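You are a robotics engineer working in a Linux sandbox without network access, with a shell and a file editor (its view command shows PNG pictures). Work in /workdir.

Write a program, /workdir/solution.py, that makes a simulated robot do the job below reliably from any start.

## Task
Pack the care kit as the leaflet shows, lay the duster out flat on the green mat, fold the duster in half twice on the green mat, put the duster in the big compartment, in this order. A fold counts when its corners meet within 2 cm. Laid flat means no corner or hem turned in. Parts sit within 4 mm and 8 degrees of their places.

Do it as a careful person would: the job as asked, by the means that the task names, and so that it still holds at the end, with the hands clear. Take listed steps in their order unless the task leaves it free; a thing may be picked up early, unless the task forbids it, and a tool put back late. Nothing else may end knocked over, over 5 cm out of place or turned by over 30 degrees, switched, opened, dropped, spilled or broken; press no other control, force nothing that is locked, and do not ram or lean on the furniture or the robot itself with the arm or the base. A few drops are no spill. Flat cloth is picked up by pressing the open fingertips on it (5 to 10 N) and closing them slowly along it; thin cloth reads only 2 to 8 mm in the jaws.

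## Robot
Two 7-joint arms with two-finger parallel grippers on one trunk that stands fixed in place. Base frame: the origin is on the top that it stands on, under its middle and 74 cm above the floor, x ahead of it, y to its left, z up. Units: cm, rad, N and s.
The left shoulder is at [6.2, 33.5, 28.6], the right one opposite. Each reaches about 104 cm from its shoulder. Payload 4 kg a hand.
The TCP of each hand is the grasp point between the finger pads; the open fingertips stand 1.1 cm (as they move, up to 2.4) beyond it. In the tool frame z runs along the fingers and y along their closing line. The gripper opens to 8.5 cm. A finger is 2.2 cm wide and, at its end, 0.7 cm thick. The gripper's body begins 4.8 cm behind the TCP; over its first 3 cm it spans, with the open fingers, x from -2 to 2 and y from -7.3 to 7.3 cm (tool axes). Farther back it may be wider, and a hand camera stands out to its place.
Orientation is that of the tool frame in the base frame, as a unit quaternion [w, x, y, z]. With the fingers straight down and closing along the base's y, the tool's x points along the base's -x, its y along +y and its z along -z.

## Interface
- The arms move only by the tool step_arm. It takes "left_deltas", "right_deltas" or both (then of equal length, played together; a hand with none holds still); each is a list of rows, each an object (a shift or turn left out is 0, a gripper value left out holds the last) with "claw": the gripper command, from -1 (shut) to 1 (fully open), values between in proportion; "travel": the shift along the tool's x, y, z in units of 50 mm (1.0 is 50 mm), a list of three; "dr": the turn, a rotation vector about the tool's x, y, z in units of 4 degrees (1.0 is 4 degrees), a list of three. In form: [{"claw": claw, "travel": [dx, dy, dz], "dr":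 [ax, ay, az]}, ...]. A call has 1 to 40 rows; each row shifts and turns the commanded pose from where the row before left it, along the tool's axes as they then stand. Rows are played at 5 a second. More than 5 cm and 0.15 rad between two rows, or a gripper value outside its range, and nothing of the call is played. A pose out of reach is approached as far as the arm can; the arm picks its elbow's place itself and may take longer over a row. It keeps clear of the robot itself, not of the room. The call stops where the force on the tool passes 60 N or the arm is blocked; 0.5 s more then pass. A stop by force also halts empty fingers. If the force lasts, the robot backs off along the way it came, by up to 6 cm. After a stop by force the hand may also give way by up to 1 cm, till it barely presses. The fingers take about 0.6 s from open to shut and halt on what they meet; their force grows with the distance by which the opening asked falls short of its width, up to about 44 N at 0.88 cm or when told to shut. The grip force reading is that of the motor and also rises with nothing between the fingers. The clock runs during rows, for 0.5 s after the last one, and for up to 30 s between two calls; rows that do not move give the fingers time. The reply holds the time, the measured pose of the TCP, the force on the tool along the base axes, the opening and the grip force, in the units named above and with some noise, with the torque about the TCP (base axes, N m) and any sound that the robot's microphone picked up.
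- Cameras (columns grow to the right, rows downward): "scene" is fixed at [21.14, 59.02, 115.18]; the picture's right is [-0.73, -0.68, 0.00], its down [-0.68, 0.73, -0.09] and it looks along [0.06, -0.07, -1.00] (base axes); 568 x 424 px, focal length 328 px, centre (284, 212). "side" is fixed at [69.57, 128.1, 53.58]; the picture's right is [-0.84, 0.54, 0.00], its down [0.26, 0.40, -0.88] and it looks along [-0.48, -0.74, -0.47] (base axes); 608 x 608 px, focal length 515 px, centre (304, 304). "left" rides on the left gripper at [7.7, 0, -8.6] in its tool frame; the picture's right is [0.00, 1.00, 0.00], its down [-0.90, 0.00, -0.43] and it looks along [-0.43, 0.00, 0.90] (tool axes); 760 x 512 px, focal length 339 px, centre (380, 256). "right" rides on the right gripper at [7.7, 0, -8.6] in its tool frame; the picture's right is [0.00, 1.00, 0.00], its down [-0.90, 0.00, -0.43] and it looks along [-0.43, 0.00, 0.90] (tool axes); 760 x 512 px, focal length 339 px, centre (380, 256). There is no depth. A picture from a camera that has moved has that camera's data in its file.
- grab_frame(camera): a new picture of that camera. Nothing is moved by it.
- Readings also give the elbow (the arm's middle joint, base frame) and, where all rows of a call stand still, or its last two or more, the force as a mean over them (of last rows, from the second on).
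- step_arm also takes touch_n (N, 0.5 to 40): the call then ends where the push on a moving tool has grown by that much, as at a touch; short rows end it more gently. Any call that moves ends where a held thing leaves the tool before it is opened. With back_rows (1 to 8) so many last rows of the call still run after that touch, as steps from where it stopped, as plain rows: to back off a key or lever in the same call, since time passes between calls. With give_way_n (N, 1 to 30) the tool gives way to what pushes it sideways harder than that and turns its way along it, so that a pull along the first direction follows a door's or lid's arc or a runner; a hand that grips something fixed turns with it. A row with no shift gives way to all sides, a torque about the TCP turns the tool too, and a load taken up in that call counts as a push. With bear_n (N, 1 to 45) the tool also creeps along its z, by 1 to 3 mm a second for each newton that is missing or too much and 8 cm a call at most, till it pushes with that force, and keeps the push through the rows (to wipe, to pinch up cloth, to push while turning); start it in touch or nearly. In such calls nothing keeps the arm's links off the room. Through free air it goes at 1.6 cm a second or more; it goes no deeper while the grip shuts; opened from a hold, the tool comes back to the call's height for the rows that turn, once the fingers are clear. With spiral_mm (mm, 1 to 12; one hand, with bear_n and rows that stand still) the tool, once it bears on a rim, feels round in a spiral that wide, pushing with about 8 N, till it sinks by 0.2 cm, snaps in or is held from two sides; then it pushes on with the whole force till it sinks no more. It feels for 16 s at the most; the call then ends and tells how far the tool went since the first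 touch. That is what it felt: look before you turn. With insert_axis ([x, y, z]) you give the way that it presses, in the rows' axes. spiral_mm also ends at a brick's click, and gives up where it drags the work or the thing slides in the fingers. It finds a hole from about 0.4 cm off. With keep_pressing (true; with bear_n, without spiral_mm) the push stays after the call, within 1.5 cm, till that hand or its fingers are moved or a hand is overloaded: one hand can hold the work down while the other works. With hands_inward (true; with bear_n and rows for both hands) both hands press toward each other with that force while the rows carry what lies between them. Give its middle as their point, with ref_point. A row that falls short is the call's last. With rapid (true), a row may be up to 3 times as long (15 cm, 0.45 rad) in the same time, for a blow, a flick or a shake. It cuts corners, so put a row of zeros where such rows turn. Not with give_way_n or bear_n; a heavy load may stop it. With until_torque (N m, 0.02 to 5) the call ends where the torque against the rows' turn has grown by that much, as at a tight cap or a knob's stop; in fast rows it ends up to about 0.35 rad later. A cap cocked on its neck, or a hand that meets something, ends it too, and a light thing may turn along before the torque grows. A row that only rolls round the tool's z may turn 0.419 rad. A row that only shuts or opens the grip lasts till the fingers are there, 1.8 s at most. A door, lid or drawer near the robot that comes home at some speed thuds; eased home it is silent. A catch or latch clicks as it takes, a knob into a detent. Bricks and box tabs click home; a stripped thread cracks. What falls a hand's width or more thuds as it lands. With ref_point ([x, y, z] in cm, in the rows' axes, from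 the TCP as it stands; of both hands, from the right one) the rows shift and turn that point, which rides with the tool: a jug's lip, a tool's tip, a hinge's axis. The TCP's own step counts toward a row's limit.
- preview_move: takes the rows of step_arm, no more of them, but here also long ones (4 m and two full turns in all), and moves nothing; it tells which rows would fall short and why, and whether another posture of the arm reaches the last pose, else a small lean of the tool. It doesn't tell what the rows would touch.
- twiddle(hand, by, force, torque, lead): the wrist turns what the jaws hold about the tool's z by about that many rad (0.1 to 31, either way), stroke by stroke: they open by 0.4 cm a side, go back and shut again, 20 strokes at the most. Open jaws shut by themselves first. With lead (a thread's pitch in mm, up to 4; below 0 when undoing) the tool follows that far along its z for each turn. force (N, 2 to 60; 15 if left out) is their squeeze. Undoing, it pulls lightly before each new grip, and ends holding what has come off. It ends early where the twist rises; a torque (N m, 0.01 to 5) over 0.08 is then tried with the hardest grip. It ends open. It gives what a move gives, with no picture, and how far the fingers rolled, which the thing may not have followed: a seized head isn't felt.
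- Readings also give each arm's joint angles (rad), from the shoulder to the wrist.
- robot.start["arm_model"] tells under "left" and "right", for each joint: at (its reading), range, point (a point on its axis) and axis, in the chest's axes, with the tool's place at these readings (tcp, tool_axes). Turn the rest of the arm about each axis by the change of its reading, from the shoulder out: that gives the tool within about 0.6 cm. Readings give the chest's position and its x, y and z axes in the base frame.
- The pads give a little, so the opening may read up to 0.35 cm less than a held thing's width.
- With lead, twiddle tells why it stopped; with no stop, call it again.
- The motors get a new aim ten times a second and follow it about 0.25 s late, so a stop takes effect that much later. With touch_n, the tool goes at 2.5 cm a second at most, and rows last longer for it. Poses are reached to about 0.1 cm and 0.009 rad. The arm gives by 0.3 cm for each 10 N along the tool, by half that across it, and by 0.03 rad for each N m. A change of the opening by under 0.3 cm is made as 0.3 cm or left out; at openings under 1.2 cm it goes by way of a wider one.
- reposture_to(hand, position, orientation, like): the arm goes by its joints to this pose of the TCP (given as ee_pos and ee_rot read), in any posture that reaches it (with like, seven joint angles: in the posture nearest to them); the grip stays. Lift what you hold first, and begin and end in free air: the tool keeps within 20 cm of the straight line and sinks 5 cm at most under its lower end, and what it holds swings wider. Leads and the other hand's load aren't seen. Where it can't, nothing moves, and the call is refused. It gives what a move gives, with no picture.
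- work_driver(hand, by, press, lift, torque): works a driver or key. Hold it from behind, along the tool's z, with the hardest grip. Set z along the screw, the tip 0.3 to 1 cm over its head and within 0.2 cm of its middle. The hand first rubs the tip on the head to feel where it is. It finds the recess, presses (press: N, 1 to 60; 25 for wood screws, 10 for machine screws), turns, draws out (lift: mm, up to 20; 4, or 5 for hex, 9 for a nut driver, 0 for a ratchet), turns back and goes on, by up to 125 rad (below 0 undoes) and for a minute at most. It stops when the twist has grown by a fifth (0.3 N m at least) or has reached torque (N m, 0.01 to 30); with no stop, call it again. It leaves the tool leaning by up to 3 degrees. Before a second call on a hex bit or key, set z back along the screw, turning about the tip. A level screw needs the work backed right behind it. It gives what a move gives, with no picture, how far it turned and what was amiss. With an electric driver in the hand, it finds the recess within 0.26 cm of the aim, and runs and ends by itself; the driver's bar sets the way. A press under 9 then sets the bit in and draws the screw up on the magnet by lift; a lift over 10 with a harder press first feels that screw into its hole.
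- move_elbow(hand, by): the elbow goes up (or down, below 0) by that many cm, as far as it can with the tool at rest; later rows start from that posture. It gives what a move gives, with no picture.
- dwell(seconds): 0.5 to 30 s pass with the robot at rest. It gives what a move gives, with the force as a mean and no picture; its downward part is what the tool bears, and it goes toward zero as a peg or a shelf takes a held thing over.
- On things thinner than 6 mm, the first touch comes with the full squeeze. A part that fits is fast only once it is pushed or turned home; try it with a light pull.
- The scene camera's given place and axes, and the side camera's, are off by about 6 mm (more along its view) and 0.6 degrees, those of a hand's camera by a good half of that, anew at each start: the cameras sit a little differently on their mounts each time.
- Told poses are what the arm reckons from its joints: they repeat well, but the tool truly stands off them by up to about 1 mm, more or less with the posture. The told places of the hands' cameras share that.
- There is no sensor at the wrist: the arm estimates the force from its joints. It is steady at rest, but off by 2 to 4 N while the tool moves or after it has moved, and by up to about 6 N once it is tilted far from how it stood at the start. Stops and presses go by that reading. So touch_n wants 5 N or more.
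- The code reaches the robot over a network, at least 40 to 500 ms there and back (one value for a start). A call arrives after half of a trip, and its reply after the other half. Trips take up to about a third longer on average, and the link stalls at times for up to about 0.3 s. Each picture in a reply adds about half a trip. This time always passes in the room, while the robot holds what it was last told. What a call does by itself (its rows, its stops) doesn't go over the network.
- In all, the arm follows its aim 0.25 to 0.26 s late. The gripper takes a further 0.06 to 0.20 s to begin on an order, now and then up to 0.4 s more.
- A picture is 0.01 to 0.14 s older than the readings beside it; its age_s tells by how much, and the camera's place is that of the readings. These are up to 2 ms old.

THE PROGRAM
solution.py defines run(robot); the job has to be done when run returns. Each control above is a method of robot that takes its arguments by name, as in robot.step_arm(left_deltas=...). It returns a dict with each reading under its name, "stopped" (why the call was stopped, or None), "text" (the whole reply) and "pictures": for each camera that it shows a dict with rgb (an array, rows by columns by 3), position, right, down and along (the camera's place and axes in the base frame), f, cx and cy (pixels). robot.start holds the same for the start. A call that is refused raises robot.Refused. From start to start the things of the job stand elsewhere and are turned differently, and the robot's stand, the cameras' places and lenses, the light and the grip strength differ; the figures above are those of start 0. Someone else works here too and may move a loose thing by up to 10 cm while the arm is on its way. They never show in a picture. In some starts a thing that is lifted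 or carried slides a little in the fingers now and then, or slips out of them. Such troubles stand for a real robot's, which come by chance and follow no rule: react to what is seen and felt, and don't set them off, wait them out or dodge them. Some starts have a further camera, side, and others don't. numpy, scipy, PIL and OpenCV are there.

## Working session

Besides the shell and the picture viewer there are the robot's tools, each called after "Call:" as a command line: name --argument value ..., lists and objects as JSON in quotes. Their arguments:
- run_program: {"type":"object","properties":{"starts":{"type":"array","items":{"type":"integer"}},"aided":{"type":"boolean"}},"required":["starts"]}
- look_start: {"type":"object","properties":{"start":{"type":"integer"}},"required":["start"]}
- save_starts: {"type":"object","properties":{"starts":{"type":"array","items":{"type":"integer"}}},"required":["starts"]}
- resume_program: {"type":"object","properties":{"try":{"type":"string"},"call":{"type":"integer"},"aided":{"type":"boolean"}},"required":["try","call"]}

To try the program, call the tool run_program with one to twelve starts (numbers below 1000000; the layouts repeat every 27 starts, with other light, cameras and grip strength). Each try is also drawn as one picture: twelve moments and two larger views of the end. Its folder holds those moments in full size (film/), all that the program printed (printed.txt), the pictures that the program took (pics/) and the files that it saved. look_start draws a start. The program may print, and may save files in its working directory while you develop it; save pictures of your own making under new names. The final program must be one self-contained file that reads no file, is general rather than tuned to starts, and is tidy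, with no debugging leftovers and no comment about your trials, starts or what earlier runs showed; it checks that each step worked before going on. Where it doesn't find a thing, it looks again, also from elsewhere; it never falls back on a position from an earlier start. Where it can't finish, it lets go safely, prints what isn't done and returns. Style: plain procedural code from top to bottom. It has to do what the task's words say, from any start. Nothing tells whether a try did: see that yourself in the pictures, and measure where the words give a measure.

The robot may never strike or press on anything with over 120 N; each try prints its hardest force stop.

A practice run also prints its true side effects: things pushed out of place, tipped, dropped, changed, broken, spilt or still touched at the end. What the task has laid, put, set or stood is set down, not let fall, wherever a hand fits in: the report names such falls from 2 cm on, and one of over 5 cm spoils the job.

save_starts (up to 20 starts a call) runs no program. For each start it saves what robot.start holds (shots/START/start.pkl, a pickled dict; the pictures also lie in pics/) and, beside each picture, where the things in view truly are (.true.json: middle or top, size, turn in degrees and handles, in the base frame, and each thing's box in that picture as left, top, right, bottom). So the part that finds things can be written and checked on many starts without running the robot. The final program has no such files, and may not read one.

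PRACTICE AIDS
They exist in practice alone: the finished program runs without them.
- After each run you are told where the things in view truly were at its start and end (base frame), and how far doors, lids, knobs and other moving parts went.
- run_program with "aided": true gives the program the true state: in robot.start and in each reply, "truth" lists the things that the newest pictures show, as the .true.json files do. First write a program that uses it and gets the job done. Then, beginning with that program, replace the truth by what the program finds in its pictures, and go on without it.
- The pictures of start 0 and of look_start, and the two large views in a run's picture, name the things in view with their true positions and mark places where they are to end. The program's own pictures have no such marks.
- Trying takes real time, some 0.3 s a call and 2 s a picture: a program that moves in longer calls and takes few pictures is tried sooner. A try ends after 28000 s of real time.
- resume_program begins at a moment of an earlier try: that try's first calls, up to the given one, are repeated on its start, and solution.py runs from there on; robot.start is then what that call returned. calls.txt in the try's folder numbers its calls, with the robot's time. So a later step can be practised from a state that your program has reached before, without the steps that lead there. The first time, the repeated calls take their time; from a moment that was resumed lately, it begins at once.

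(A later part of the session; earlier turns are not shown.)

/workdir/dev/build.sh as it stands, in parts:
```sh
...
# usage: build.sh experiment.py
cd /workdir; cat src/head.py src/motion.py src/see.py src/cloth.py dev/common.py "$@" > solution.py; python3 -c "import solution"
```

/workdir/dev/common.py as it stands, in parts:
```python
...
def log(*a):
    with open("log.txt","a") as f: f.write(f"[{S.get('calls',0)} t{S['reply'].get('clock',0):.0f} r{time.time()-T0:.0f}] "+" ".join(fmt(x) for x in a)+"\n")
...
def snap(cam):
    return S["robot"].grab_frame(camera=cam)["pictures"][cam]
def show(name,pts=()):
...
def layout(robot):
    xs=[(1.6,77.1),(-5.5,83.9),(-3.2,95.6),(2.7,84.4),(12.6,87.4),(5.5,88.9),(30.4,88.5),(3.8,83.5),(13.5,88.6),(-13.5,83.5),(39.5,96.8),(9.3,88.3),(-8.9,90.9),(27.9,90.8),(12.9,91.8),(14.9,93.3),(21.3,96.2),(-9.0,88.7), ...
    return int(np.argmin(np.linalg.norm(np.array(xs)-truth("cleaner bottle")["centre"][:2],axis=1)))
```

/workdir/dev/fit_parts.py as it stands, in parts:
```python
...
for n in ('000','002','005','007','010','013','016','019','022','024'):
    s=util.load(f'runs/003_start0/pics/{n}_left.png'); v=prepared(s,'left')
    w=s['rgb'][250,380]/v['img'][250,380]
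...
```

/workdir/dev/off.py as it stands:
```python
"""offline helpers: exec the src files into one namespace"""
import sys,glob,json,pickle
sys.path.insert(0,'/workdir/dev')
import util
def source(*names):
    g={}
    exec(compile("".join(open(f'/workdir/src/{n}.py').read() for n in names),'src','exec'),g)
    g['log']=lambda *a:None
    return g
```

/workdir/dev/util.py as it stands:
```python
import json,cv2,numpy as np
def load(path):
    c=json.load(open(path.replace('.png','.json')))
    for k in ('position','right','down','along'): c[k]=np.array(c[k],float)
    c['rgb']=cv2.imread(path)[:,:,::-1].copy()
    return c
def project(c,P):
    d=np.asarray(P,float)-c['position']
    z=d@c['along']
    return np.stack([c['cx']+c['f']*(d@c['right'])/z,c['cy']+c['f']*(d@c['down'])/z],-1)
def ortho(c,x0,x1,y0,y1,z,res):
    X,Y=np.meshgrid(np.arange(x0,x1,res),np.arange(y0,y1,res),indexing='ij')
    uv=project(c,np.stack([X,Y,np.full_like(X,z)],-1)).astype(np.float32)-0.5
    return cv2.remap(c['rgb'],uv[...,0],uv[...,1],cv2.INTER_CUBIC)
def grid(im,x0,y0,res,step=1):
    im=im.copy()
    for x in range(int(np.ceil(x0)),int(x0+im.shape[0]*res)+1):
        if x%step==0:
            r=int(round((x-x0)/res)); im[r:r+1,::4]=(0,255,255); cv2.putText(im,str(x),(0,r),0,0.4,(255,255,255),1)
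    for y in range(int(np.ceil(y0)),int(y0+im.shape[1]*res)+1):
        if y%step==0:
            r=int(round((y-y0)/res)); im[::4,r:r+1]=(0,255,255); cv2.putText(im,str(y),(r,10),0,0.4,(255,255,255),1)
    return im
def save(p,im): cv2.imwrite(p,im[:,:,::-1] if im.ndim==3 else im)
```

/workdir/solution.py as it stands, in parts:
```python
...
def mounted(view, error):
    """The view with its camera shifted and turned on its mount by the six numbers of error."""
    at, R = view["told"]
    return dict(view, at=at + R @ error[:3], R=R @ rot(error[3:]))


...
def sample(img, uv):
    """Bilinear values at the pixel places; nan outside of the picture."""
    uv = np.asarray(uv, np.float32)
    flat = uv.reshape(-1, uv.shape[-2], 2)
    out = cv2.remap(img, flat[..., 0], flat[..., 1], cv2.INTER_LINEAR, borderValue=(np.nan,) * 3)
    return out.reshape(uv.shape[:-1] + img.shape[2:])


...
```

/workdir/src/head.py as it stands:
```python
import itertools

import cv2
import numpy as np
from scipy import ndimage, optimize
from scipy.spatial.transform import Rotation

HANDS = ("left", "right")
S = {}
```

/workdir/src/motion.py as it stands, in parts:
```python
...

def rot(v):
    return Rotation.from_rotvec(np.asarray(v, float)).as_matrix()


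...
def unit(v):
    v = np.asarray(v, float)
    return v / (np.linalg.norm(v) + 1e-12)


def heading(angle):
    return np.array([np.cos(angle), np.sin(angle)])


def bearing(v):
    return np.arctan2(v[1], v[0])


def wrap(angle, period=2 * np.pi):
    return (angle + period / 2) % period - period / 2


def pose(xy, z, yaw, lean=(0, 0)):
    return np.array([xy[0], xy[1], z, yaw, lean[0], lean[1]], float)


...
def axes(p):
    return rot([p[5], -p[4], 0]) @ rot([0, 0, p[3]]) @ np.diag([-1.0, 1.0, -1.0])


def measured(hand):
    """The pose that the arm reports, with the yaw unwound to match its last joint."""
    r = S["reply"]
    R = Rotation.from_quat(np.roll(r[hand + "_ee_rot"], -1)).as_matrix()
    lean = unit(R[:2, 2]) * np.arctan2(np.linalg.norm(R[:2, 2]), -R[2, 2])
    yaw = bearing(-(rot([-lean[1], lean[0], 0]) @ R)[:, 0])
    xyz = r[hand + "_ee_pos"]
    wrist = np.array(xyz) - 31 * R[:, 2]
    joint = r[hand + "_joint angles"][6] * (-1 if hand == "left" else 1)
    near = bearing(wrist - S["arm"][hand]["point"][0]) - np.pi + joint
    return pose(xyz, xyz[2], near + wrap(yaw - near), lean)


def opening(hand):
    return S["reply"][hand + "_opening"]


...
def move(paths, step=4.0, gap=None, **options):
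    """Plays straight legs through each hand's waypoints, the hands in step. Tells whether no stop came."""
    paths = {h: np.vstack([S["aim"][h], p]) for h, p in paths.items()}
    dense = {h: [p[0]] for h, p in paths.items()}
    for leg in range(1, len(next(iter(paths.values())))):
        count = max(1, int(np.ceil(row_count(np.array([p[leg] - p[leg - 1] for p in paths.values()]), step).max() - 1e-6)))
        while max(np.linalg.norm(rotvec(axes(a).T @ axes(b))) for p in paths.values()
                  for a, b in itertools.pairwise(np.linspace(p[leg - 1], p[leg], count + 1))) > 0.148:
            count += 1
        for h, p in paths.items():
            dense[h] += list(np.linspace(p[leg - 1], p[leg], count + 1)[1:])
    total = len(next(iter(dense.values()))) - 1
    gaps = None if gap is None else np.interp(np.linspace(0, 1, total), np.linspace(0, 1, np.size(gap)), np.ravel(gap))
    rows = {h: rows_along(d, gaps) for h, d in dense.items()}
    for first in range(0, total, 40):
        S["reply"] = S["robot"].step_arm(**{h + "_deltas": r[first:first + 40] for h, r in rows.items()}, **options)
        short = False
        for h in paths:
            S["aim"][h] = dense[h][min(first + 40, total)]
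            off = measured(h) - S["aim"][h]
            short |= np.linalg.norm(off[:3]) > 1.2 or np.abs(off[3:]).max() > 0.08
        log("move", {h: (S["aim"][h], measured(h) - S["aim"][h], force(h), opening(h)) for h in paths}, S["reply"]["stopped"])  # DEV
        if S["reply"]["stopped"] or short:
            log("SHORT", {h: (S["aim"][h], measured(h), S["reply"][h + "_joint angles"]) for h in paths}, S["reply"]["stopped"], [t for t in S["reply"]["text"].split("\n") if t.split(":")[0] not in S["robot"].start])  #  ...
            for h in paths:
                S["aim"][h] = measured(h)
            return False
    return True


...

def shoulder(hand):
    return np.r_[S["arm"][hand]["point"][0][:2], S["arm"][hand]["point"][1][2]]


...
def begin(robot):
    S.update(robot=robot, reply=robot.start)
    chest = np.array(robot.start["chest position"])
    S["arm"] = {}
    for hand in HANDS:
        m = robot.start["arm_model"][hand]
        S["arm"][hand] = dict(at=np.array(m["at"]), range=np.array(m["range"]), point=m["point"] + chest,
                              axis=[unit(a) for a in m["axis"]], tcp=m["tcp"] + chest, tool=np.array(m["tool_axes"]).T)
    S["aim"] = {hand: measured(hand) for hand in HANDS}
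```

View /tmp/a.png

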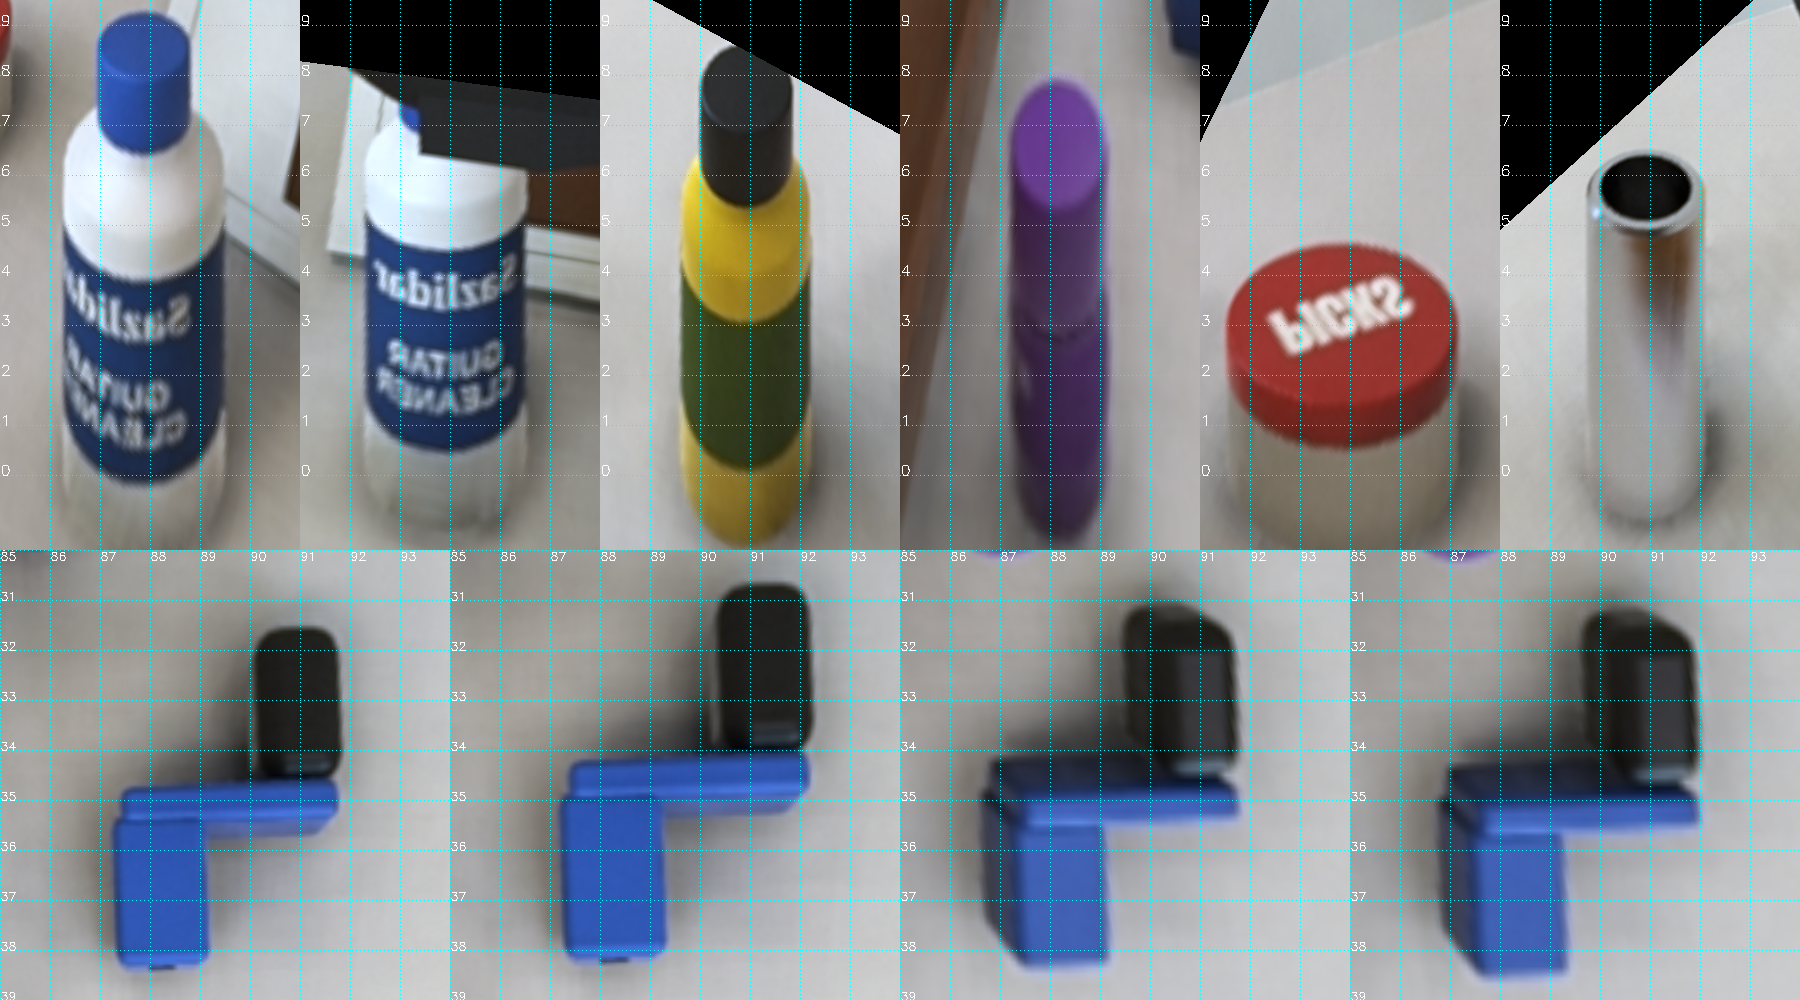

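```bash
cd /workdir && cp src/motion.py dev/motion_old.py && python3 - <<'E'
s=open('src/motion.py').read()
a=s.index('def measured(hand):'); b=s.index('def opening(hand):')
s=s[:a]+'''def pose_of(xyz, R, yaw_near):
    lean = unit(R[:2, 2]) * np.arctan2(np.linalg.norm(R[:2, 2]), -R[2, 2])
    yaw = bearing(-(rot([-lean[1], lean[0], 0]) @ R)[:, 0])
    return pose(xyz, xyz[2], yaw_near + wrap(yaw - yaw_near), lean)


def measured(hand):
    """The pose that the arm reports, with the yaw unwound to match its last joint."""
    reply = S["reply"]
    xyz = np.array(reply[hand + "_ee_pos"])
    R = Rotation.from_quat(np.roll(reply[hand + "_ee_rot"], -1)).as_matrix()
    joint = reply[hand + "_joint angles"][6] * (-1 if hand == "left" else 1)
    return pose_of(xyz, R, bearing(xyz - WRIST * R[:, 2] - S["shoulder"][hand]) - np.pi + joint)


'''+s[b:]
s=s.replace('''def rot(v):''','''UPPER_ARM, FOREARM, WRIST = 42.1, 31.4, 31.0
HAND_SPOTS = np.array([[0, 0, -WRIST], [0, 0, -23], [0, 0, -16], [0, 0, -9], [0, 4, -6], [0, -4, -6], [7.7, 0, -8.6], [0, 0, 0]])
OFF_COLUMN = np.array([16, 14, 12.5, 9.5, 8.5, 8.5, 8.5, 7.5])
RADII = np.array([6.5, 6, 5.5, 4.8, 3, 3, 4, 2] + [6.5] * 6)


def rot(v):''',1)
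a=s.index('def shoulder(hand):')
s=s[:a]+'''def other(hand):
    return HANDS[hand == "left"]


def placed(poses, spots):
    """Where the spots of the tool lie at each of the poses."""
    zero = np.zeros(len(poses))
    R = (Rotation.from_rotvec(np.c_[poses[:, 5], -poses[:, 4], zero]) * Rotation.from_rotvec(np.c_[zero, zero, poses[:, 3]])).as_matrix()
    return poses[:, None, :3] + (np.asarray(spots) * [-1, 1, -1]) @ R.transpose(0, 2, 1)


def skeleton(hand, poses):
    """Points along the arm at each pose, with the elbow up: the wrist comes first and the elbow last."""
    spots, top = placed(poses, HAND_SPOTS), S["shoulder"][hand]
    wrist = spots[:, 0]
    reach = np.linalg.norm(wrist - top, axis=1, keepdims=True)
    out = (wrist - top) / reach
    up = ([0, 0, 1] - out * out[:, 2:]) / np.sqrt(1.0001 - out[:, 2:] ** 2)
    along = np.clip((UPPER_ARM ** 2 - FOREARM ** 2 + reach ** 2) / (2 * reach), 0, UPPER_ARM)
    elbow = top + along * out + np.sqrt(UPPER_ARM ** 2 - along ** 2) * up
    links = [end + (elbow - end) * share for end, share in ((top, 0.25), (top, 0.5), (top, 0.75), (wrist, 0.33), (wrist, 0.67), (top, 1))]
    return np.concatenate([spots, np.stack(links, 1)], 1)


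def strain(hand, poses, beside):
    """For each pose, by how many cm it misses being easy: in reach, off the joints' ends, the left column and the other arm."""
    arm, top = skeleton(hand, poses), S["shoulder"][hand]
    wrist = arm[:, 0] - top
    reach = np.linalg.norm(wrist, axis=1)
    forward = np.sum((arm[:, -1] - top)[:, :2] * heading(bearing(wrist.T)).T, axis=1)
    turn = np.abs(poses[:, 3] - bearing(wrist.T) + np.pi)
    spots = arm[:, :len(HAND_SPOTS)]
    column = (OFF_COLUMN - np.linalg.norm(spots[..., :2] - S["shoulder"]["left"][:2], axis=2)) * (spots[..., 2] < 42)
    apart = distance.cdist(arm.reshape(-1, 3), skeleton(other(hand), beside[None])[0]).reshape(len(poses), len(RADII), -1)
    overlap = (RADII + RADII[:, None] - apart).max((1, 2))
    return np.maximum(0, [26.5 - reach, reach - 71.5, 6 - forward, 30 * (turn - 2.75), column.max(1), overlap]).sum(0)


def eased(hand, p, beside):
    """The pose, leaned as little as is needed to make it easy."""
    if strain(hand, p[None], beside)[0] == 0:
        return p
    best = p
    for size in (1.1, 0.25, 0.06):
        poses = np.tile(best, (121, 1))
        poses[:, 4:] += np.mgrid[-1:1:11j, -1:1:11j].reshape(2, -1).T * size
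        best = poses[np.argmin(strain(hand, poses, beside) + 4 * np.sum((poses[:, 4:] - p[4:]) ** 2, axis=1))]
    return best


def both_eased(poses):
    """The poses of one hand or of both, eased with the other hand where it will be."""
    now = dict(S["aim"], **poses)
    for hand in sorted(poses, reverse=True) * len(poses):
        now[hand] = eased(hand, poses[hand], now[other(hand)])
    return {hand: now[hand] for hand in poses}


def glide(paths, step=4.0, **options):
    """Like move, but the hands lean on the way wherever they have to."""
    out = {h: [S["aim"][h]] for h in paths}
    full = {h: [S["aim"][h]] + list(p) for h, p in paths.items()}
    for leg in range(1, len(next(iter(full.values())))):
        spans = np.array([p[leg] - p[leg - 1] for p in full.values()])
        shares = np.linspace(0, 1, 1 + int(np.ceil(row_count(spans, 2.5).max() / 2 + 1e-6)))[1:]
        marks = [both_eased({h: p[leg - 1] + t * (p[leg] - p[leg - 1]) for h, p in full.items()}) for t in shares]
        marks = {h: np.array([out[h][-1]] + [m[h] for m in marks]) for h in paths}
        cost = np.r_[0, np.cumsum(np.max([row_count(np.diff(m, axis=0), step) for m in marks.values()], axis=0) + 1e-9)]
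        at = np.linspace(0, cost[-1], int(np.ceil(cost[-1])) + 1)[1:]
        for h, m in marks.items():
            out[h] += list(np.column_stack([np.interp(at, cost, m[:, k]) for k in range(6)]))
    return move({h: p[1:] for h, p in out.items()}, step=4.9, **options)


def row_count(spans, step):
    return np.maximum(np.linalg.norm(spans[:, :3], axis=1) / step, np.linalg.norm(spans[:, 3:], axis=1) / 0.135)


def raise_elbows():
    """Brings an elbow that has swung aside back over its arm."""
    for hand in HANDS:
        top = skeleton(hand, measured(hand)[None])[0, -1]
        if np.linalg.norm(top - S["reply"][hand + "_elbow"]) > 5:
            before = S["reply"][hand + "_joint angles"], S["reply"]["clock"]  # DEV
            S["reply"] = S["robot"].move_elbow(hand=hand, by=20)
            S["aim"][hand] = measured(hand)
            log("elbow", hand, before, S["reply"][hand + "_joint angles"], top - S["reply"][hand + "_elbow"], remarks())  # DEV


def begin(robot):
    S.update(robot=robot, reply=robot.start, mount={}, white={}, shoulder={})
    for hand in HANDS:
        joints = np.add(robot.start["arm_model"][hand]["point"], robot.start["chest position"])
        S["shoulder"][hand] = np.r_[joints[0, :2], joints[1, 2]]
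    S["aim"] = {hand: measured(hand) for hand in HANDS}


'''
s=s.replace('''[t for t in S["reply"]["text"].split("\\n") if t.split(":")[0] not in S["robot"].start])  # DEV''','remarks())  # DEV')
open('src/motion.py','w').write(s)
h=open('src/head.py').read().replace("from scipy.spatial.transform","from scipy.spatial import distance\nfrom scipy.spatial.transform")
open('src/head.py','w').write(h)
open('dev/common.py','a').write('''def remarks():
    return " | ".join(t for t in S["reply"]["text"].split("\\n") if t.split(":")[0] not in S["robot"].start and "joints allow" not in t)[:400]
''')
E
cat > src/see.py <<'E'
# ---------------------------------------------------------------- pictures
# A colour is a range of hue in degrees, a least saturation and a range of brightness, with the bare table as white.
COLOURS = {"blue": (200, 245, 0.38, 0.1, 9), "purple": (252, 310, 0.28, 0.1, 9), "red": (-20, 12, 0.5, 0.15, 9),
           "green": (98, 130, 0.33, 0.2, 9), "lemon": (41, 98, 0.4, 0.1, 9), "black": (0, 360, 0, 0, 0.3),
           "mat": (115, 170, 0.25, 0.08, 0.75)}


def picture(camera="left"):
    return prepared(S["robot"].grab_frame(camera=camera)["pictures"][camera], camera)


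def prepared(shot, camera):
    """A view: the picture with the bare table as white, and its camera's place and axes."""
    rgb = shot["rgb"].astype(np.float32)
    if camera not in S["white"]:
        px = rgb[::4, ::4].reshape(-1, 3) + 1
        pale = px[(px[:, 2] > 0.6 * px[:, 0]) & (px[:, 1] < 1.1 * px[:, 0]) & (px[:, 2] < 1.05 * px[:, 0])]
        S["white"][camera] = np.median(pale[pale.sum(1) > 0.7 * np.percentile(pale.sum(1), 95)], axis=0)
    img = rgb / S["white"][camera]
    told = np.array(shot["position"], float), np.column_stack([shot["right"], shot["down"], shot["along"]])
    view = dict(img=img, hsv=cv2.cvtColor(cv2.GaussianBlur(img, (0, 0), 0.7), cv2.COLOR_RGB2HSV), masks={}, told=told,
                f=shot["f"], centre=np.array([shot["cx"], shot["cy"]]) - 0.5)
    return mounted(view, S["mount"].get(camera, np.zeros(6)))


def mounted(view, error):
    """The view with its camera shifted and turned on its mount by the six numbers of error."""
    at, R = view["told"]
    return dict(view, at=at + R @ error[:3], R=R @ rot(error[3:]))


def mask_of(view, colour):
    if colour not in view["masks"]:
        low, high, pale, dark, bright = COLOURS[colour]
        hue, saturation, value = np.moveaxis(view["hsv"], -1, 0)
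        view["masks"][colour] = (((hue - low) % 360 <= high - low) & (saturation >= pale) & (value >= dark) & (value < bright)).astype(np.float32)
    return view["masks"][colour]


def project(view, points):
    d = (np.asarray(points, float) - view["at"]) @ view["R"]
    return view["centre"] + view["f"] * d[..., :2] / np.maximum(d[..., 2:], 1e-3)


def on_plane(view, uv, z):
    d = (np.asarray(uv, float) - view["centre"]) / view["f"]
    ray = np.concatenate([d, np.ones_like(d[..., :1])], -1) @ view["R"].T
    return view["at"] + ray * ((z - view["at"][2]) / ray[..., 2:])


def sample(img, uv):
    """Bilinear values at the pixel places; nan outside of the picture."""
    uv = np.asarray(uv, np.float32)
    flat = uv.reshape(-1, uv.shape[-2], 2)
    out = cv2.remap(img, flat[..., 0], flat[..., 1], cv2.INTER_LINEAR, borderValue=(np.nan,) * 3)
    return out.reshape(uv.shape[:-1] + img.shape[2:])


def from_above(view, img, corner, size, z, cell):
    """An image of the view as a map of the plane at height z: rows run along x, columns along y."""
    x, y = np.meshgrid(*[corner[k] + cell * np.arange(int(size[k] / cell)) for k in (0, 1)], indexing="ij")
    return sample(img, project(view, np.dstack([x, y, np.full_like(x, z)])))


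def edges_near(view, uv, normal, reach, colour=None):
    """The best edge within reach along each outward normal: where the colour ends or, with none, where a pocket's rim is."""
    steps = np.arange(-reach - 2, reach + 2.1, 0.5)
    line = uv[:, None] + steps[:, None] * normal[:, None]
    img = sample(view["img"], line)
    rise = img[:, 6:-2] - img[:, 2:-6]
    if colour is None:
        strength = rise[..., 0] - 2 * np.maximum(0, img[:, 8:, 2] - 0.75 * img[:, 8:, 0])
    else:
        mask = sample(mask_of(view, colour), line)
        strength = np.linalg.norm(rise, axis=2) * mask[:, :-8] * (1 - mask[:, 8:])
    strength = np.nan_to_num(strength)
    k = 1 + np.argmax(strength[:, 1:-1], axis=1)
    before, peak, after = [strength[np.arange(len(uv)), k + d] for d in (-1, 0, 1)]
    shift = steps[k + 4] + 0.25 * np.clip((after - before) / np.maximum(2 * peak - before - after, 1e-6), -1, 1)
    return uv + shift[:, None] * normal, peak > 0.08


def edge_fit(outlines, pixels, start, spread, reaches):
    """Varies the numbers, about as far as their spread allows, until a model's outlines lie on the pictures' edges.

    outlines(numbers) lists (view, model points, their outward normals in the picture, colour), and
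    pixels(numbers, view, points) projects such points. Returns the numbers and the share of the outlines that was matched.
    """
    numbers = start = np.array(start, float)
    for reach in reaches:
        found, total = [], 0
        for view, points, normal, colour in outlines(numbers):
            uv = pixels(numbers, view, points)
            edge, good = edges_near(view, uv, normal, reach, colour)
            found.append((view, points[good], normal[good], edge[good]))
            total += np.sum(np.all(np.abs(uv - view["centre"]) < view["centre"], axis=1))

        def misfit(scaled):
            return np.concatenate([np.sum((pixels(start + scaled * spread, v, p) - e) * n, axis=1) for v, p, n, e in found] + [scaled])

        fit = optimize.least_squares(misfit, (numbers - start) / spread, loss="soft_l1", f_scale=0.5, max_nfev=8)
        numbers = start + fit.x * spread
    return numbers, np.sum(np.abs(fit.fun[:-len(start)]) < 1.2) / max(total, 20)


E
cat > src/kit.py <<'E'
# ---------------------------------------------------------------- the case and the parts
# A place is a 4 x 4 matrix. The case's x runs from the tray to the big compartment; a part's origin is the middle of its foot.
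# A size is (length, width) for a rectangle and (diameter,) for a circle. A solid is (colour, middle, size, foot z, top z).
CASE_SIZE, RIM_Z, TRAY_Z, FLOOR_Z = np.array([33.0, 20.0]), 2.6, 2.0, 0.6
COMPARTMENT = np.array([6.5, 0.0])
PARTS = {
    "fret eraser": dict(pocket=(-6.95, -2.05), hole=(4.55, 2.55), turn=0, hold=(0, 0, 1.45), width=2.4,
                        solids=[("green", (0, 0), (4.35, 2.35), 0, 2.77)]),
    "string winder": dict(pocket=(-6.55, 5.35), hole=(4.95, 6.95), turn=-np.pi / 2, hold=(2.0, -1.4, 1.0), width=1.8,
                          solids=[("blue", (2.0, -1.4), (2.8, 1.8), 0, 2.2), ("blue", (0.25, 0.0), (0.7, 4.4), 0, 2.2),
                                  ("black", (-1.7, 1.4), (3.1, 1.6), 0.1, 2.1)]),
    "steel slide": dict(pocket=(-6.95, -7.05), hole=(2.55,), hold=(0, 0, 3.0), width=2.4,
                        solids=[("black", (0, 0), (1.85,), 5.5, 5.5), (None, (0, 0), (2.4,), 0, 5.5)]),
    "pick tin": dict(pocket=(-12.95, 6.45), hole=(4.75,), hold=(0, 0, 1.7), width=4.7,
                     solids=[("red", (0, 0), (4.68,), 2.2, 3.0), (None, (0, 0), (4.6,), 0, 2.2)]),
    "cleaner bottle": dict(pocket=(-12.95, -7.15), hole=(3.35,), hold=(0, 0, 3.7), width=3.2,
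                           solids=[("blue", (0, 0), (1.9,), 7.3, 8.5), ("blue", (0, 0), (3.22,), 1.8, 5.5), (None, (0, 0), (3.2,), 0, 6.5)]),
    "lemon oil bottle": dict(pocket=(-12.95, -2.75), hole=(2.75,), hold=(0, 0, 2.9), width=2.6,
                             solids=[("lemon", (0, 0), (2.6,), 0, 5.2), ("black", (0, 0), (1.85,), 6.3, 7.5)]),
    "string wax stick": dict(pocket=(-12.95, 1.35), hole=(2.15,), hold=(0, 0, 3.5), width=2.0,
                             solids=[("purple", (0, 0), (1.98,), 0, 6.4)]),
}


def place_of(numbers):
    """The place for a shift and a rotation vector, six numbers in all."""
    place = np.eye(4)
    place[:3, :3], place[:3, 3] = rot(numbers[3:]), numbers[:3]
    return place


def flat_place(xy, z, yaw):
    return place_of([xy[0], xy[1], z, 0, 0, yaw])


def carried(place, points):
    return np.asarray(points, float) @ place[:3, :3].T + place[:3, 3]


def border(middle, size, z, count=24):
    """Points around a circle or a rectangle at the height z, counter-clockwise."""
    around = heading(np.pi / 4 + np.arange(count) * 2 * np.pi / count).T
    if len(size) == 2:
        around /= np.abs(around).max(1, keepdims=True)
    return np.c_[middle + around * size / 2, np.full(count, z)]


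def corners_of(solid):
    _, middle, size, foot, top = solid
    return np.vstack([border(middle, size, z, 24 if len(size) == 1 else 4) for z in (foot, top)])


def outward(along):
    """Normals of an outline that runs clockwise on the screen."""
    return along[:, ::-1] * [1, -1] / (np.linalg.norm(along, axis=1, keepdims=True) + 1e-9)


def fit_case(views, case, names, calibrate=False):
    """Fits the rims of the named pockets: the case's place, the left camera's error and the share that was matched."""
    rims = [border(PARTS[n]["pocket"], PARTS[n]["hole"], TRAY_Z, 32) for n in names]
    points = np.vstack([(r + np.roll(r, 1, 0)) / 2 for r in rims])
    along = np.vstack([np.roll(r, 1, 0) - r for r in rims])

    def pixels(numbers, view, points):
        return project(mounted(view, numbers[3:]) if calibrate else view, carried(flat_place(numbers, 0, numbers[2]), points))

    def outlines(numbers):
        return [(v, points, outward(pixels(numbers, v, points + along / 10) - pixels(numbers, v, points)), None) for v in views]

    start = np.r_[case[:2, 3], bearing(case[:, 0]), [0] * 6 * calibrate]
    spread = np.r_[1, 1, 0.02, [0.4, 0.4, 0.4, 0.007, 0.007, 0.007] * calibrate]
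    numbers, share = edge_fit(outlines, pixels, start, spread, (14, 7, 4, 2) if calibrate else (8, 3, 2))
    return flat_place(numbers, 0, numbers[2]), numbers[3:], share


def search_case(view):
    """The rough place of the case, from the pattern of the tray's pockets, or None."""
    cell, corner = 0.3, view["at"][:2] - 45
    cork = np.nan_to_num(from_above(view, view["img"][..., 0] - view["img"][..., 2], corner, (90, 90), TRAY_Z, cell))
    middle = np.mean([p["pocket"] for p in PARTS.values()], axis=0)
    best = (0.45, None)
    for yaw in np.radians(np.arange(0, 360, 4)):
        pattern, used = np.ones((81, 81), np.float32), np.zeros((81, 81), np.float32)
        shapes = [(used, 1, (-9.6, 0), (12.4, 18.6))] + [(pattern, 0, p["pocket"], p["hole"]) for p in PARTS.values()]
        for canvas, value, at, size in shapes:
            ring = carried(flat_place((0, 0), 0, yaw), border(at - middle, size, 0))
            cv2.fillPoly(canvas, [np.int32(ring[:, 1::-1] / cell + 40.5)], value)
        pattern = (pattern - pattern[used > 0].mean()) * used
        match = cv2.matchTemplate(cork, pattern / np.sum(pattern ** 2), cv2.TM_CCORR) / 0.2
        if match.max() > best[0]:
            spot = corner + cell * (np.array(np.unravel_index(match.argmax(), match.shape)) + 40)
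            best = match.max(), flat_place(spot, 0, yaw) @ flat_place(-middle, 0, 0)
    S["match"] = best[0]  # DEV
    return best[1]


def silhouettes(name, place, views):
    """For each view and coloured solid of the part: points of its outline, their normals in the picture and its colour."""
    out = []
    for view, solid in itertools.product(views, PARTS[name]["solids"]):
        if solid[0]:
            points = corners_of(solid)
            uv = project(view, carried(place, points))
            hull = cv2.convexHull(uv.astype(np.float32), returnPoints=False).ravel()
            hull = np.r_[hull, hull[0]]
            run = np.r_[0, np.cumsum(np.linalg.norm(np.diff(uv[hull], axis=0), axis=1) + 1e-6)]
            at = (np.arange(32) + 0.5) * run[-1] / 32
            side = np.diff(uv[hull], axis=0)[np.searchsorted(run, at) - 1]
            out.append((view, np.column_stack([np.interp(at, run, c) for c in points[hull].T]), outward(side), solid[0]))
    return out


def fit_part(name, place, views, spread, reach=10):
    """Fits the part's outline, shifting and turning it along the base's axes by about the spread: its place and the matched share."""
    def moved(numbers):
        change = place_of(numbers)
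        change[:3, 3] += place[:3, 3] - change[:3, :3] @ place[:3, 3]
        return change @ place

    numbers, share = edge_fit(lambda n: silhouettes(name, moved(n), views), lambda n, view, points: project(view, carried(moved(n), points)),
                              np.zeros(6), np.maximum(spread, 1e-4), (reach, 4, 2))
    return moved(numbers), share


def likeness(name, place, views):
    """How well the part's colours fill its outlines at this place and stop there."""
    marks = []
    for view, points, normal, colour in silhouettes(name, place, views):
        uv = project(view, carried(place, points))
        margin = 0.4 * view["f"] / np.linalg.norm(place[:3, 3] - view["at"])
        inner, outer = sample(mask_of(view, colour), np.array([uv - margin * normal, uv + margin * normal]))
        marks.append(np.nan_to_num(inner - outer, nan=0.2).mean())
    return np.mean(marks)


def search_part(name, views):
    """The part's place, from the patches of its colour in the views, or None."""
    colour, middle, size, foot, top = PARTS[name]["solids"][0]
    anchor = np.r_[middle, (foot + top) / 2]
    yaws = np.arange(0, 2 * np.pi, np.pi / 8) if "turn" in PARTS[name] else [0]
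    seeds = []
    for view in views:
        _, _, boxes, centres = cv2.connectedComponentsWithStats(mask_of(view, colour).astype(np.uint8))
        for pixels, uv in zip(boxes[1:, 4], centres[1:]):
            spot = on_plane(view, uv, anchor[2])
            seen = pixels * (np.dot(spot - view["at"], view["R"][:, 2]) / view["f"]) ** 2
            if 0.3 < seen / (size[0] * size[-1]) < 8 and np.linalg.norm(spot - view["at"]) < 70:
                seeds += [flat_place(spot, 0, yaw) @ flat_place(-anchor, 0, 0) for yaw in yaws]
    seeds.sort(key=lambda place: -likeness(name, place, views))
    fits = [fit_part(name, place, views, [1, 1, 0, 0, 0, 0.3 * (len(yaws) > 1)]) for place in seeds[:3]]
    place, share = max(fits, key=lambda fit: fit[1], default=(None, 0))
    S["share"] = share  # DEV
    return place if share > 0.35 else None


E
cat > dev/t1.py <<'E'
import sys,time; sys.path.insert(0,'dev')
from off import *
globals().update(source('head','motion','see','kit'))
S.update(mount={},white={})
np.set_printoptions(precision=3,suppress=True)
L=lambda n:prepared(util.load(f'runs/003_start0/pics/{n}_left.png'),'left')
views=[L(n) for n in ('005','010','019')]
t=time.time(); c=search_case(views[0]); print(c[:2,3],bearing(c[:,0]),S['match'],time.time()-t)
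t=time.time(); c,m,sh=fit_case(views,c,PARTS,True); print(c[:2,3],bearing(c[:,0]),m,sh,time.time()-t)
S['mount']['left']=m
views=[L(n) for n in ('002','005','007','010','019','022','024')]
T={t['name']:t for t in json.load(open('shots/0/pics/000_scene.true.json'))['things']}
for n in PARTS:
    t=time.time(); p=search_part(n,views)
    print(n,None if p is None else (p[:2,3]-T[n]['centre'][:2],np.degrees(bearing(p[:,0])).round(1),T[n]['yaw']),round(S['share'],2),round(time.time()-t,2))
    if p is None: continue
    # dimension fit
    base=PARTS[n]['solids']
    def setd(q):
        PARTS[n]['solids']=[(s[0],tuple(np.array(s[1])+(q[3+6*i:5+6*i] if n=='string winder' and i else 0)),tuple(np.array(s[2])+q[5+6*i:7+6*i][:len(s[2])]),s[3]+q[7+6*i],s[4]+(q[8+6*i] if s[3]!=s[4] else q[7+6*i])) for i,s in enumerate(base)]
    q=np.zeros(3+6*len(base))
    for it in range(3):
        setd(q); pl=p@flat_place(q,0,q[2]); E=[]
        for v,pts,nn,col in silhouettes(n,pl,views):
            e,g=edges_near(v,project(v,carried(pl,pts)),nn,4-it,col); E.append((e[g],nn[g]))
        def res(q):
            setd(q); pl=p@flat_place(q,0,q[2]); out=[]
            for (v,s),(e,nn) in zip([(v,s) for v in views for s in PARTS[n]['solids'] if s[0]],E):
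                uv=project(v,carried(pl,corners_of(s))); out.append((nn@uv.T).max(1)-(e*nn).sum(1))
            return np.concatenate(out+[q*3])
        q=optimize.least_squares(res,q,loss='cauchy',f_scale=.5,diff_step=None).x
    setd(q); pl=p@flat_place(q,0,q[2]); print('   ',pl[:2,3]-T[n]['centre'][:2],[(s[0],np.round(s[1],2),np.round(s[2],2),round(s[3],2),round(s[4],2)) for s in PARTS[n]['solids'] if s[0]])
E
python3 dev/t1.py | sed 's/np.float64//g; s/array//g'
```

```text
[23.341 72.396] 0.0 1.018628 0.13399171829223633
[23.71  72.526] 0.0030053231232370966 [ 0.232  0.303 -0.083  0.     0.001 -0.   ] 0.9747023809523809 0.036907196044921875
fret eraser (([0.068, 0.191]), (79.6), -10.0) 0.66 0.27
    [0.051 0.154] [('green', ([0, 0]), ([4.31, 2.32]), (0.26), (2.91))]
string winder None 0.32 0.85
steel slide (([-0.106,  0.376]), (0.0), 107.0) 0.36 0.18
    [0.002 0.143] [('black', ([0, 0]), ([1.82]), (5.71), (5.71))]
pick tin (([-0.087,  0.169]), (0.0), -167.0) 0.48 0.07
    [0.01  0.117] [('red', ([0, 0]), ([4.58]), (2.33), (3.17))]
cleaner bottle None 0.35 0.21
lemon oil bottle (([0.034, 0.107]), (0.0), -151.0) 0.49 0.2
    [0.045 0.118] [('lemon', ([0, 0]), ([2.55]), (0.31), (5.22)), ('black', ([0, 0]), ([1.8]), (6.22), (7.64))]
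string wax stick (([0.084, 0.177]), (-0.0), -8.0) 0.49 0.15
    [0.106 0.175] [('purple', ([0, 0]), ([1.92]), (0.34), (6.51))]
```

```bash
cd /workdir && sed -i 's/np.array(\[33.0, 20.0\]), 2.6, 2.0, 0.6/np.array([33.0, 20.0]), 2.6, 1.8, 0.6/' src/kit.py && sed -i 's/share > 0.35/share > 0.25/' src/kit.py && cat >> dev/t1.py <<'E'
def overlay(v,things,scale=1):
    im=np.clip(v['img']*190,0,255).astype(np.uint8).copy()
    im=cv2.resize(im,None,fx=scale,fy=scale,interpolation=cv2.INTER_CUBIC)
    for n,p in things.items():
        for _,pts,nn,col in silhouettes(n,p,[v]):
            uv=project(v,carried(p,pts)); e,g=edges_near(v,uv,nn,2,col)
            for a,b in zip(uv,g): cv2.circle(im,tuple(np.int32((a+.5)*scale)),1,(0,255,0) if b else (255,0,0),-1)
    return im
things={n:search_part(n,views) for n in PARTS}
things={n:p for n,p in things.items() if p is not None}
util.save('/tmp/a.png',np.hstack([overlay(views[6],things,3)[250:1350,750:1400],overlay(views[1],things,3)[0:1100,1250:2280]]))
E
python3 dev/t1.py | sed 's/np.float64//g; s/array//g'
```

```text
[23.341 72.396] 0.0 1.0407419 0.1059427261352539
[23.71  72.527] 0.00305154043209893 [ 0.231  0.216  0.097  0.     0.001 -0.   ] 0.9747023809523809 0.0343167781829834
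fret eraser (([0.053, 0.162]), (79.8), -10.0) 0.81 0.19
    [0.05  0.151] [('green', ([0, 0]), ([4.31, 2.31]), (0.07), (2.72))]
string winder (([0.021, 0.197]), (0.6), -178.0) 0.34 0.74
    [0.021 0.197] [('blue', ([ 2. , -1.4]), ([2.8, 1.8]), (0.0), (2.2)), ('blue', ([0.25, 0.  ]), ([0.7, 4.4]), (0.0), (2.2)), ('black', ([-1.7,  1.4]), ([3.1, 1.6]), (0.1), (2.1))]
steel slide (([-0.002,  0.154]), (-0.0), 107.0) 0.63 0.13
    [0.002 0.144] [('black', ([0, 0]), ([1.82]), (5.51), (5.51))]
pick tin (([0.002, 0.131]), (0.0), -167.0) 0.53 0.06
    [0.012 0.112] [('red', ([0, 0]), ([4.58]), (2.14), (2.97))]
cleaner bottle (([0.048, 0.058]), (-0.0), 76.0) 0.26 0.16
    [-0.003  0.073] [('blue', ([0, 0]), ([1.85]), (7.05), (8.41)), ('blue', ([0, 0]), ([3.18]), (1.62), (5.36))]
lemon oil bottle (([0.049, 0.093]), (-0.0), -151.0) 0.44 0.17
    [0.047 0.116] [('lemon', ([0, 0]), ([2.55]), (0.11), (5.17)), ('black', ([0, 0]), ([1.8]), (6.02), (7.44))]
string wax stick (([0.09 , 0.179]), (-0.0), -8.0) 0.47 0.11
    [0.106 0.175] [('purple', ([0, 0]), ([1.92]), (0.13), (6.32))]
```

View /tmp/a.png

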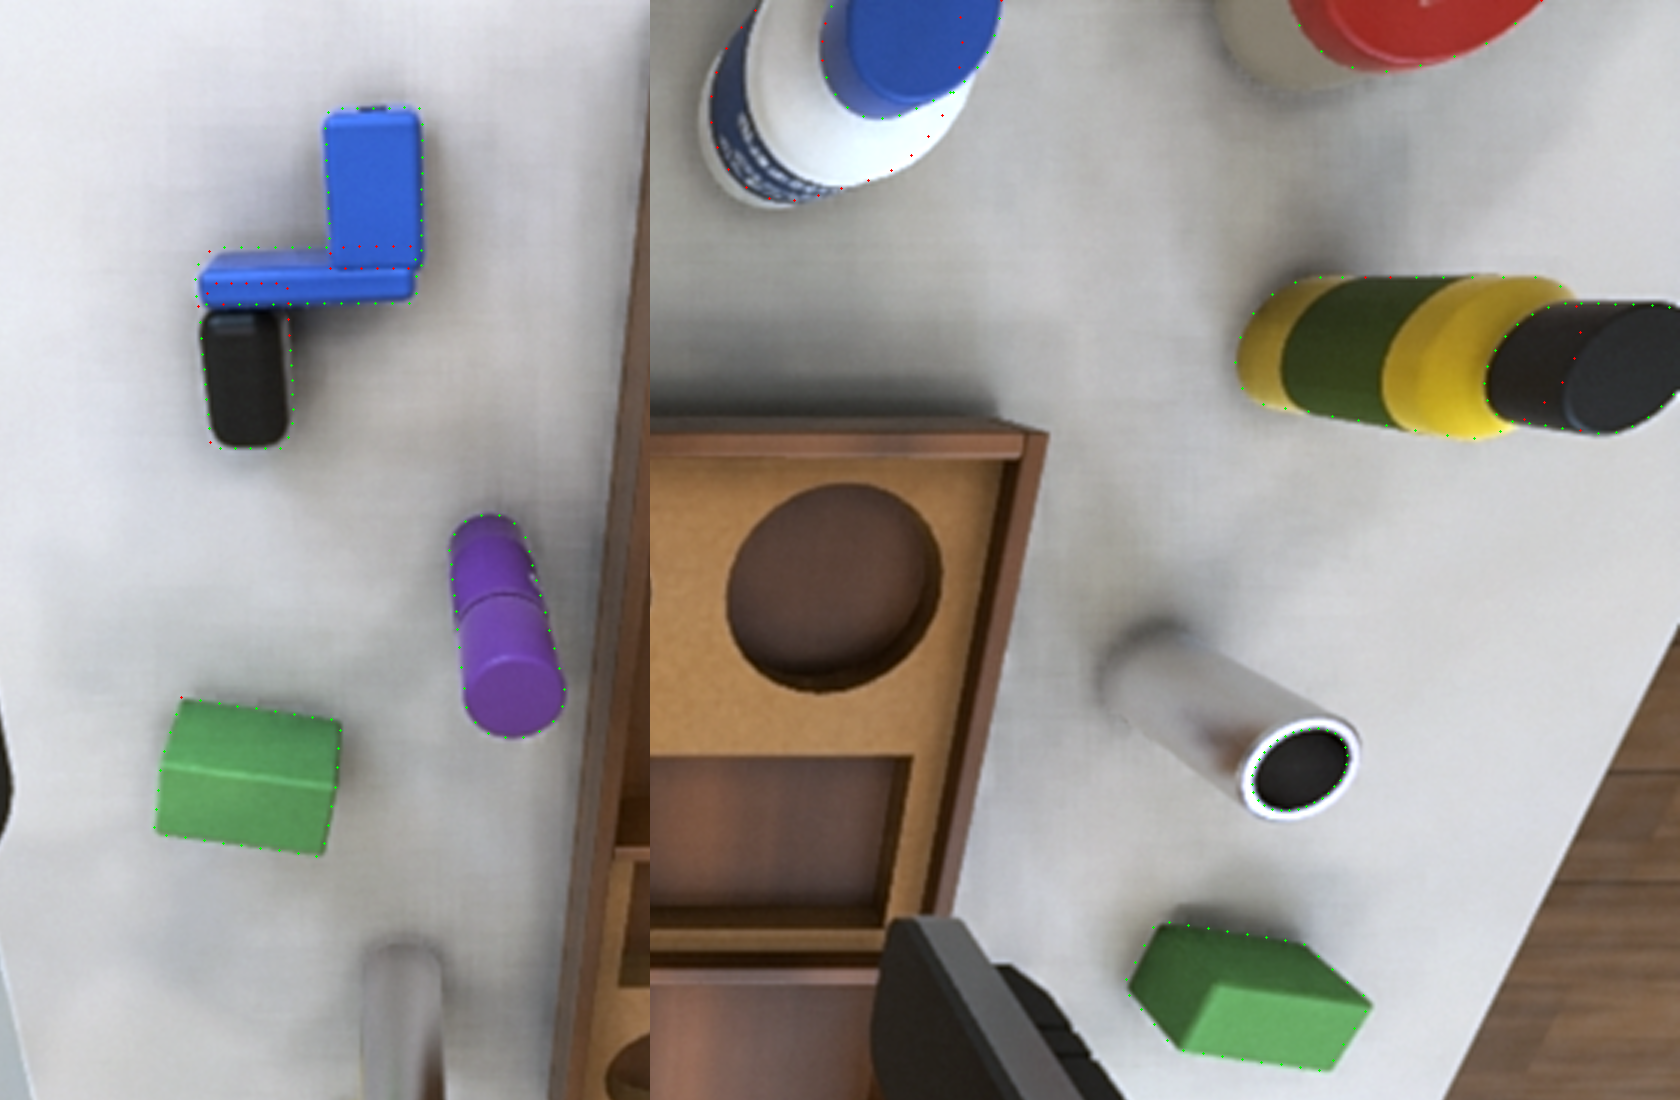

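```bash
cd /workdir && python3 - <<'E'
s=open('src/kit.py').read()
a=s.index('def silhouettes('); b=s.index('def fit_part(')
s=s[:a]+'''def silhouettes(name, place, views):
    """For each view and coloured solid of the part: points of its free outline, their normals in the picture and its colour."""
    solids, out = PARTS[name]["solids"], []
    for view in views:
        corners = [corners_of(solid) for solid in solids]
        flat = [project(view, carried(place, c)).astype(np.float32) for c in corners]
        hulls = [cv2.convexHull(uv, returnPoints=False).ravel() for uv in flat]
        for i, (colour, _, _, _, top) in enumerate(solids):
            if colour is None:
                continue
            hull = np.r_[hulls[i], hulls[i][0]]
            sides = np.diff(flat[i][hull], axis=0)
            run = np.r_[0, np.cumsum(np.linalg.norm(sides, axis=1) + 1e-6)]
            at = (np.arange(32) + 0.5) * run[-1] / 32
            points = np.column_stack([np.interp(at, run, c) for c in corners[i][hull].T])
            normal = outward(sides[np.searchsorted(run, at) - 1])
            outside = project(view, carried(place, points)) + 1.5 * normal
            free = np.ones(32, bool)
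            for k, solid in enumerate(solids):
                if k != i and (solid[4] > top or solid[0] == colour and solid[4] == top):
                    ring = flat[k][hulls[k]]
                    free &= np.any(np.sum((outside[:, None] - ring) * outward(np.roll(ring, -1, 0) - ring), axis=2) > 0, axis=1)
            if free.any():
                out.append((view, points[free], normal[free], colour))
    return out


'''+s[b:]
s=s.replace('''[("blue", (0, 0), (1.9,), 7.3, 8.5), ("blue", (0, 0), (3.22,), 1.8, 5.5), (None, (0, 0), (3.2,), 0, 6.5)]''','''[("blue", (0, 0), (1.86,), 7.05, 8.45), ("blue", (0, 0), (3.2,), 1.6, 5.4), (None, (0, 0), (3.1,), 5.6, 6.2)]''')
s=s.replace('''[("lemon", (0, 0), (2.6,), 0, 5.2), ("black", (0, 0), (1.85,), 6.3, 7.5)]''','''[("lemon", (0, 0), (2.56,), 0.08, 5.2), ("black", (0, 0), (1.8,), 6.0, 7.45)]''')
s=s.replace('(1.98,), 0, 6.4)','(1.93,), 0.08, 6.34)').replace('(4.68,), 2.2, 3.0), (None, (0, 0), (4.6,), 0, 2.2)','(4.6,), 2.15, 2.97)').replace('(4.35, 2.35), 0, 2.77','(4.32, 2.32), 0.06, 2.74').replace('(1.85,), 5.5, 5.5), (None, (0, 0), (2.4,), 0, 5.5)','(1.82,), 5.5, 5.5), (None, (0, 0), (2.4,), 0, 5.5)')
s=s.replace('("black", (-1.7, 1.4), (3.1, 1.6), 0.1, 2.1)','("black", (-1.7, 1.5), (3.1, 1.7), 0.35, 1.85)')
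open('src/kit.py','w').write(s)
E
cat > dev/t2.py <<'E'
exec(open('dev/t1.py').read().split("for n in PARTS:")[0])
n='string winder'; p=search_part(n,views); print(p[:2,3],np.degrees(bearing(p[:,0])),S['share'])
p=flat_place((34.82,89.52),0,np.radians(2))
base=PARTS[n]['solids']; vs=[views[i] for i in (0,2,6)]
def setd(q): return [(s[0],np.array(s[1])+q[6*i:2+6*i],np.array(s[2])+q[2+6*i:4+6*i],s[3]+q[4+6*i],s[4]+q[5+6*i]) for i,s in enumerate(base)]
q=np.zeros(19)
for it in range(5):
    so=setd(q); so[1]=so[1][:4]+(so[0][4],); PARTS[n]['solids']=so; pl=p@flat_place((0,0),0,q[18]); E=[]
    for j,(v,pts,nn,col) in enumerate(silhouettes(n,pl,vs)):
        e,g=edges_near(v,project(v,carried(pl,pts)),nn,max(2,5-it),col); E.append((v,j%3,e[g],nn[g]))
    def res(q):
        so=setd(q); pl=p@flat_place((0,0),0,q[18])
        return np.concatenate([(nn@project(v,carried(pl,corners_of(so[i]))).T).max(1)-(e*nn).sum(1) for v,i,e,nn in E]+[q*3])
    q=optimize.least_squares(res,q+1e-3,loss='soft_l1',f_scale=.5).x
for s in setd(q): print(s)
print(np.degrees(q[18])+2)
for n in PARTS: search_part(n,views); print(n,S['share'])
E
python3 dev/t2.py | sed 's/np.float64//g; s/array//g'
```

```text
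[23.341 72.396] 0.0 1.0407419 0.11433720588684082
[23.71  72.527] 0.00305154043209893 [ 0.231  0.216  0.097  0.     0.001 -0.   ] 0.9747023809523809 0.03459763526916504
[34.784 89.556] 1.7775758435531857 0.5
('blue', ([ 2.001, -1.389]), ([2.803, 1.805]), (0.005245397856553233), (2.2030913317855343))
('blue', ([0.251, 0.004]), ([0.7  , 4.403]), (0.0071637867177723755), (2.2028065998449575))
('black', ([-1.693,  1.511]), ([3.104, 1.701]), (0.3568627560271996), (1.8550100395441433))
2.0000467939297457
fret eraser 0.8795180722891566
string winder 0.4965277777777778
steel slide 0.6375
pick tin 0.5168539325842697
cleaner bottle 0.40609137055837563
lemon oil bottle 0.6600985221674877
string wax stick 0.6027397260273972
```

```bash
cd /workdir && sed -i "s/    q=optimize.least_squares(res,q+1e-3,loss='soft_l1',f_scale=.5).x/    r=optimize.least_squares(res,q,loss='soft_l1',f_scale=.5,x_scale=1); q=r.x; print(r.status,r.nfev,r.cost,np.abs(r.fun).max(),len(E),len(r.fun),q.dtype)/" dev/t2.py && python3 dev/t2.py | sed 's/np.float64//g; s/array//g' | head -12
```

```text
[23.341 72.396] 0.0 1.0407419 0.12244009971618652
[23.71  72.527] 0.00305154043209893 [ 0.231  0.216  0.097  0.     0.001 -0.   ] 0.9747023809523809 0.037160634994506836
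[34.784 89.556] 1.7775758435531857 0.5
2 11 38.305710970684935 7.382743226353682 9 212 float64
2 9 38.389561084948454 4.952347530414954 9 225 float64
2 12 28.574995041349858 5.377085620477385 9 229 float64
2 7 23.362880869121668 5.502056530312851 9 223 float64
2 8 20.97872885387946 5.5949471821208725 9 222 float64
('blue', ([ 1.984, -1.431]), ([2.769, 1.804]), (1.8649823940402908), (2.013251859508133))
('blue', ([ 0.256, -0.009]), ([0.603, 4.377]), (0.18460882511830895), (2.0783539500768233))
('black', ([-1.811,  1.646]), ([2.636, 1.451]), (0.3019629677264832), (1.9468397783553488))
3.839166998020196
```

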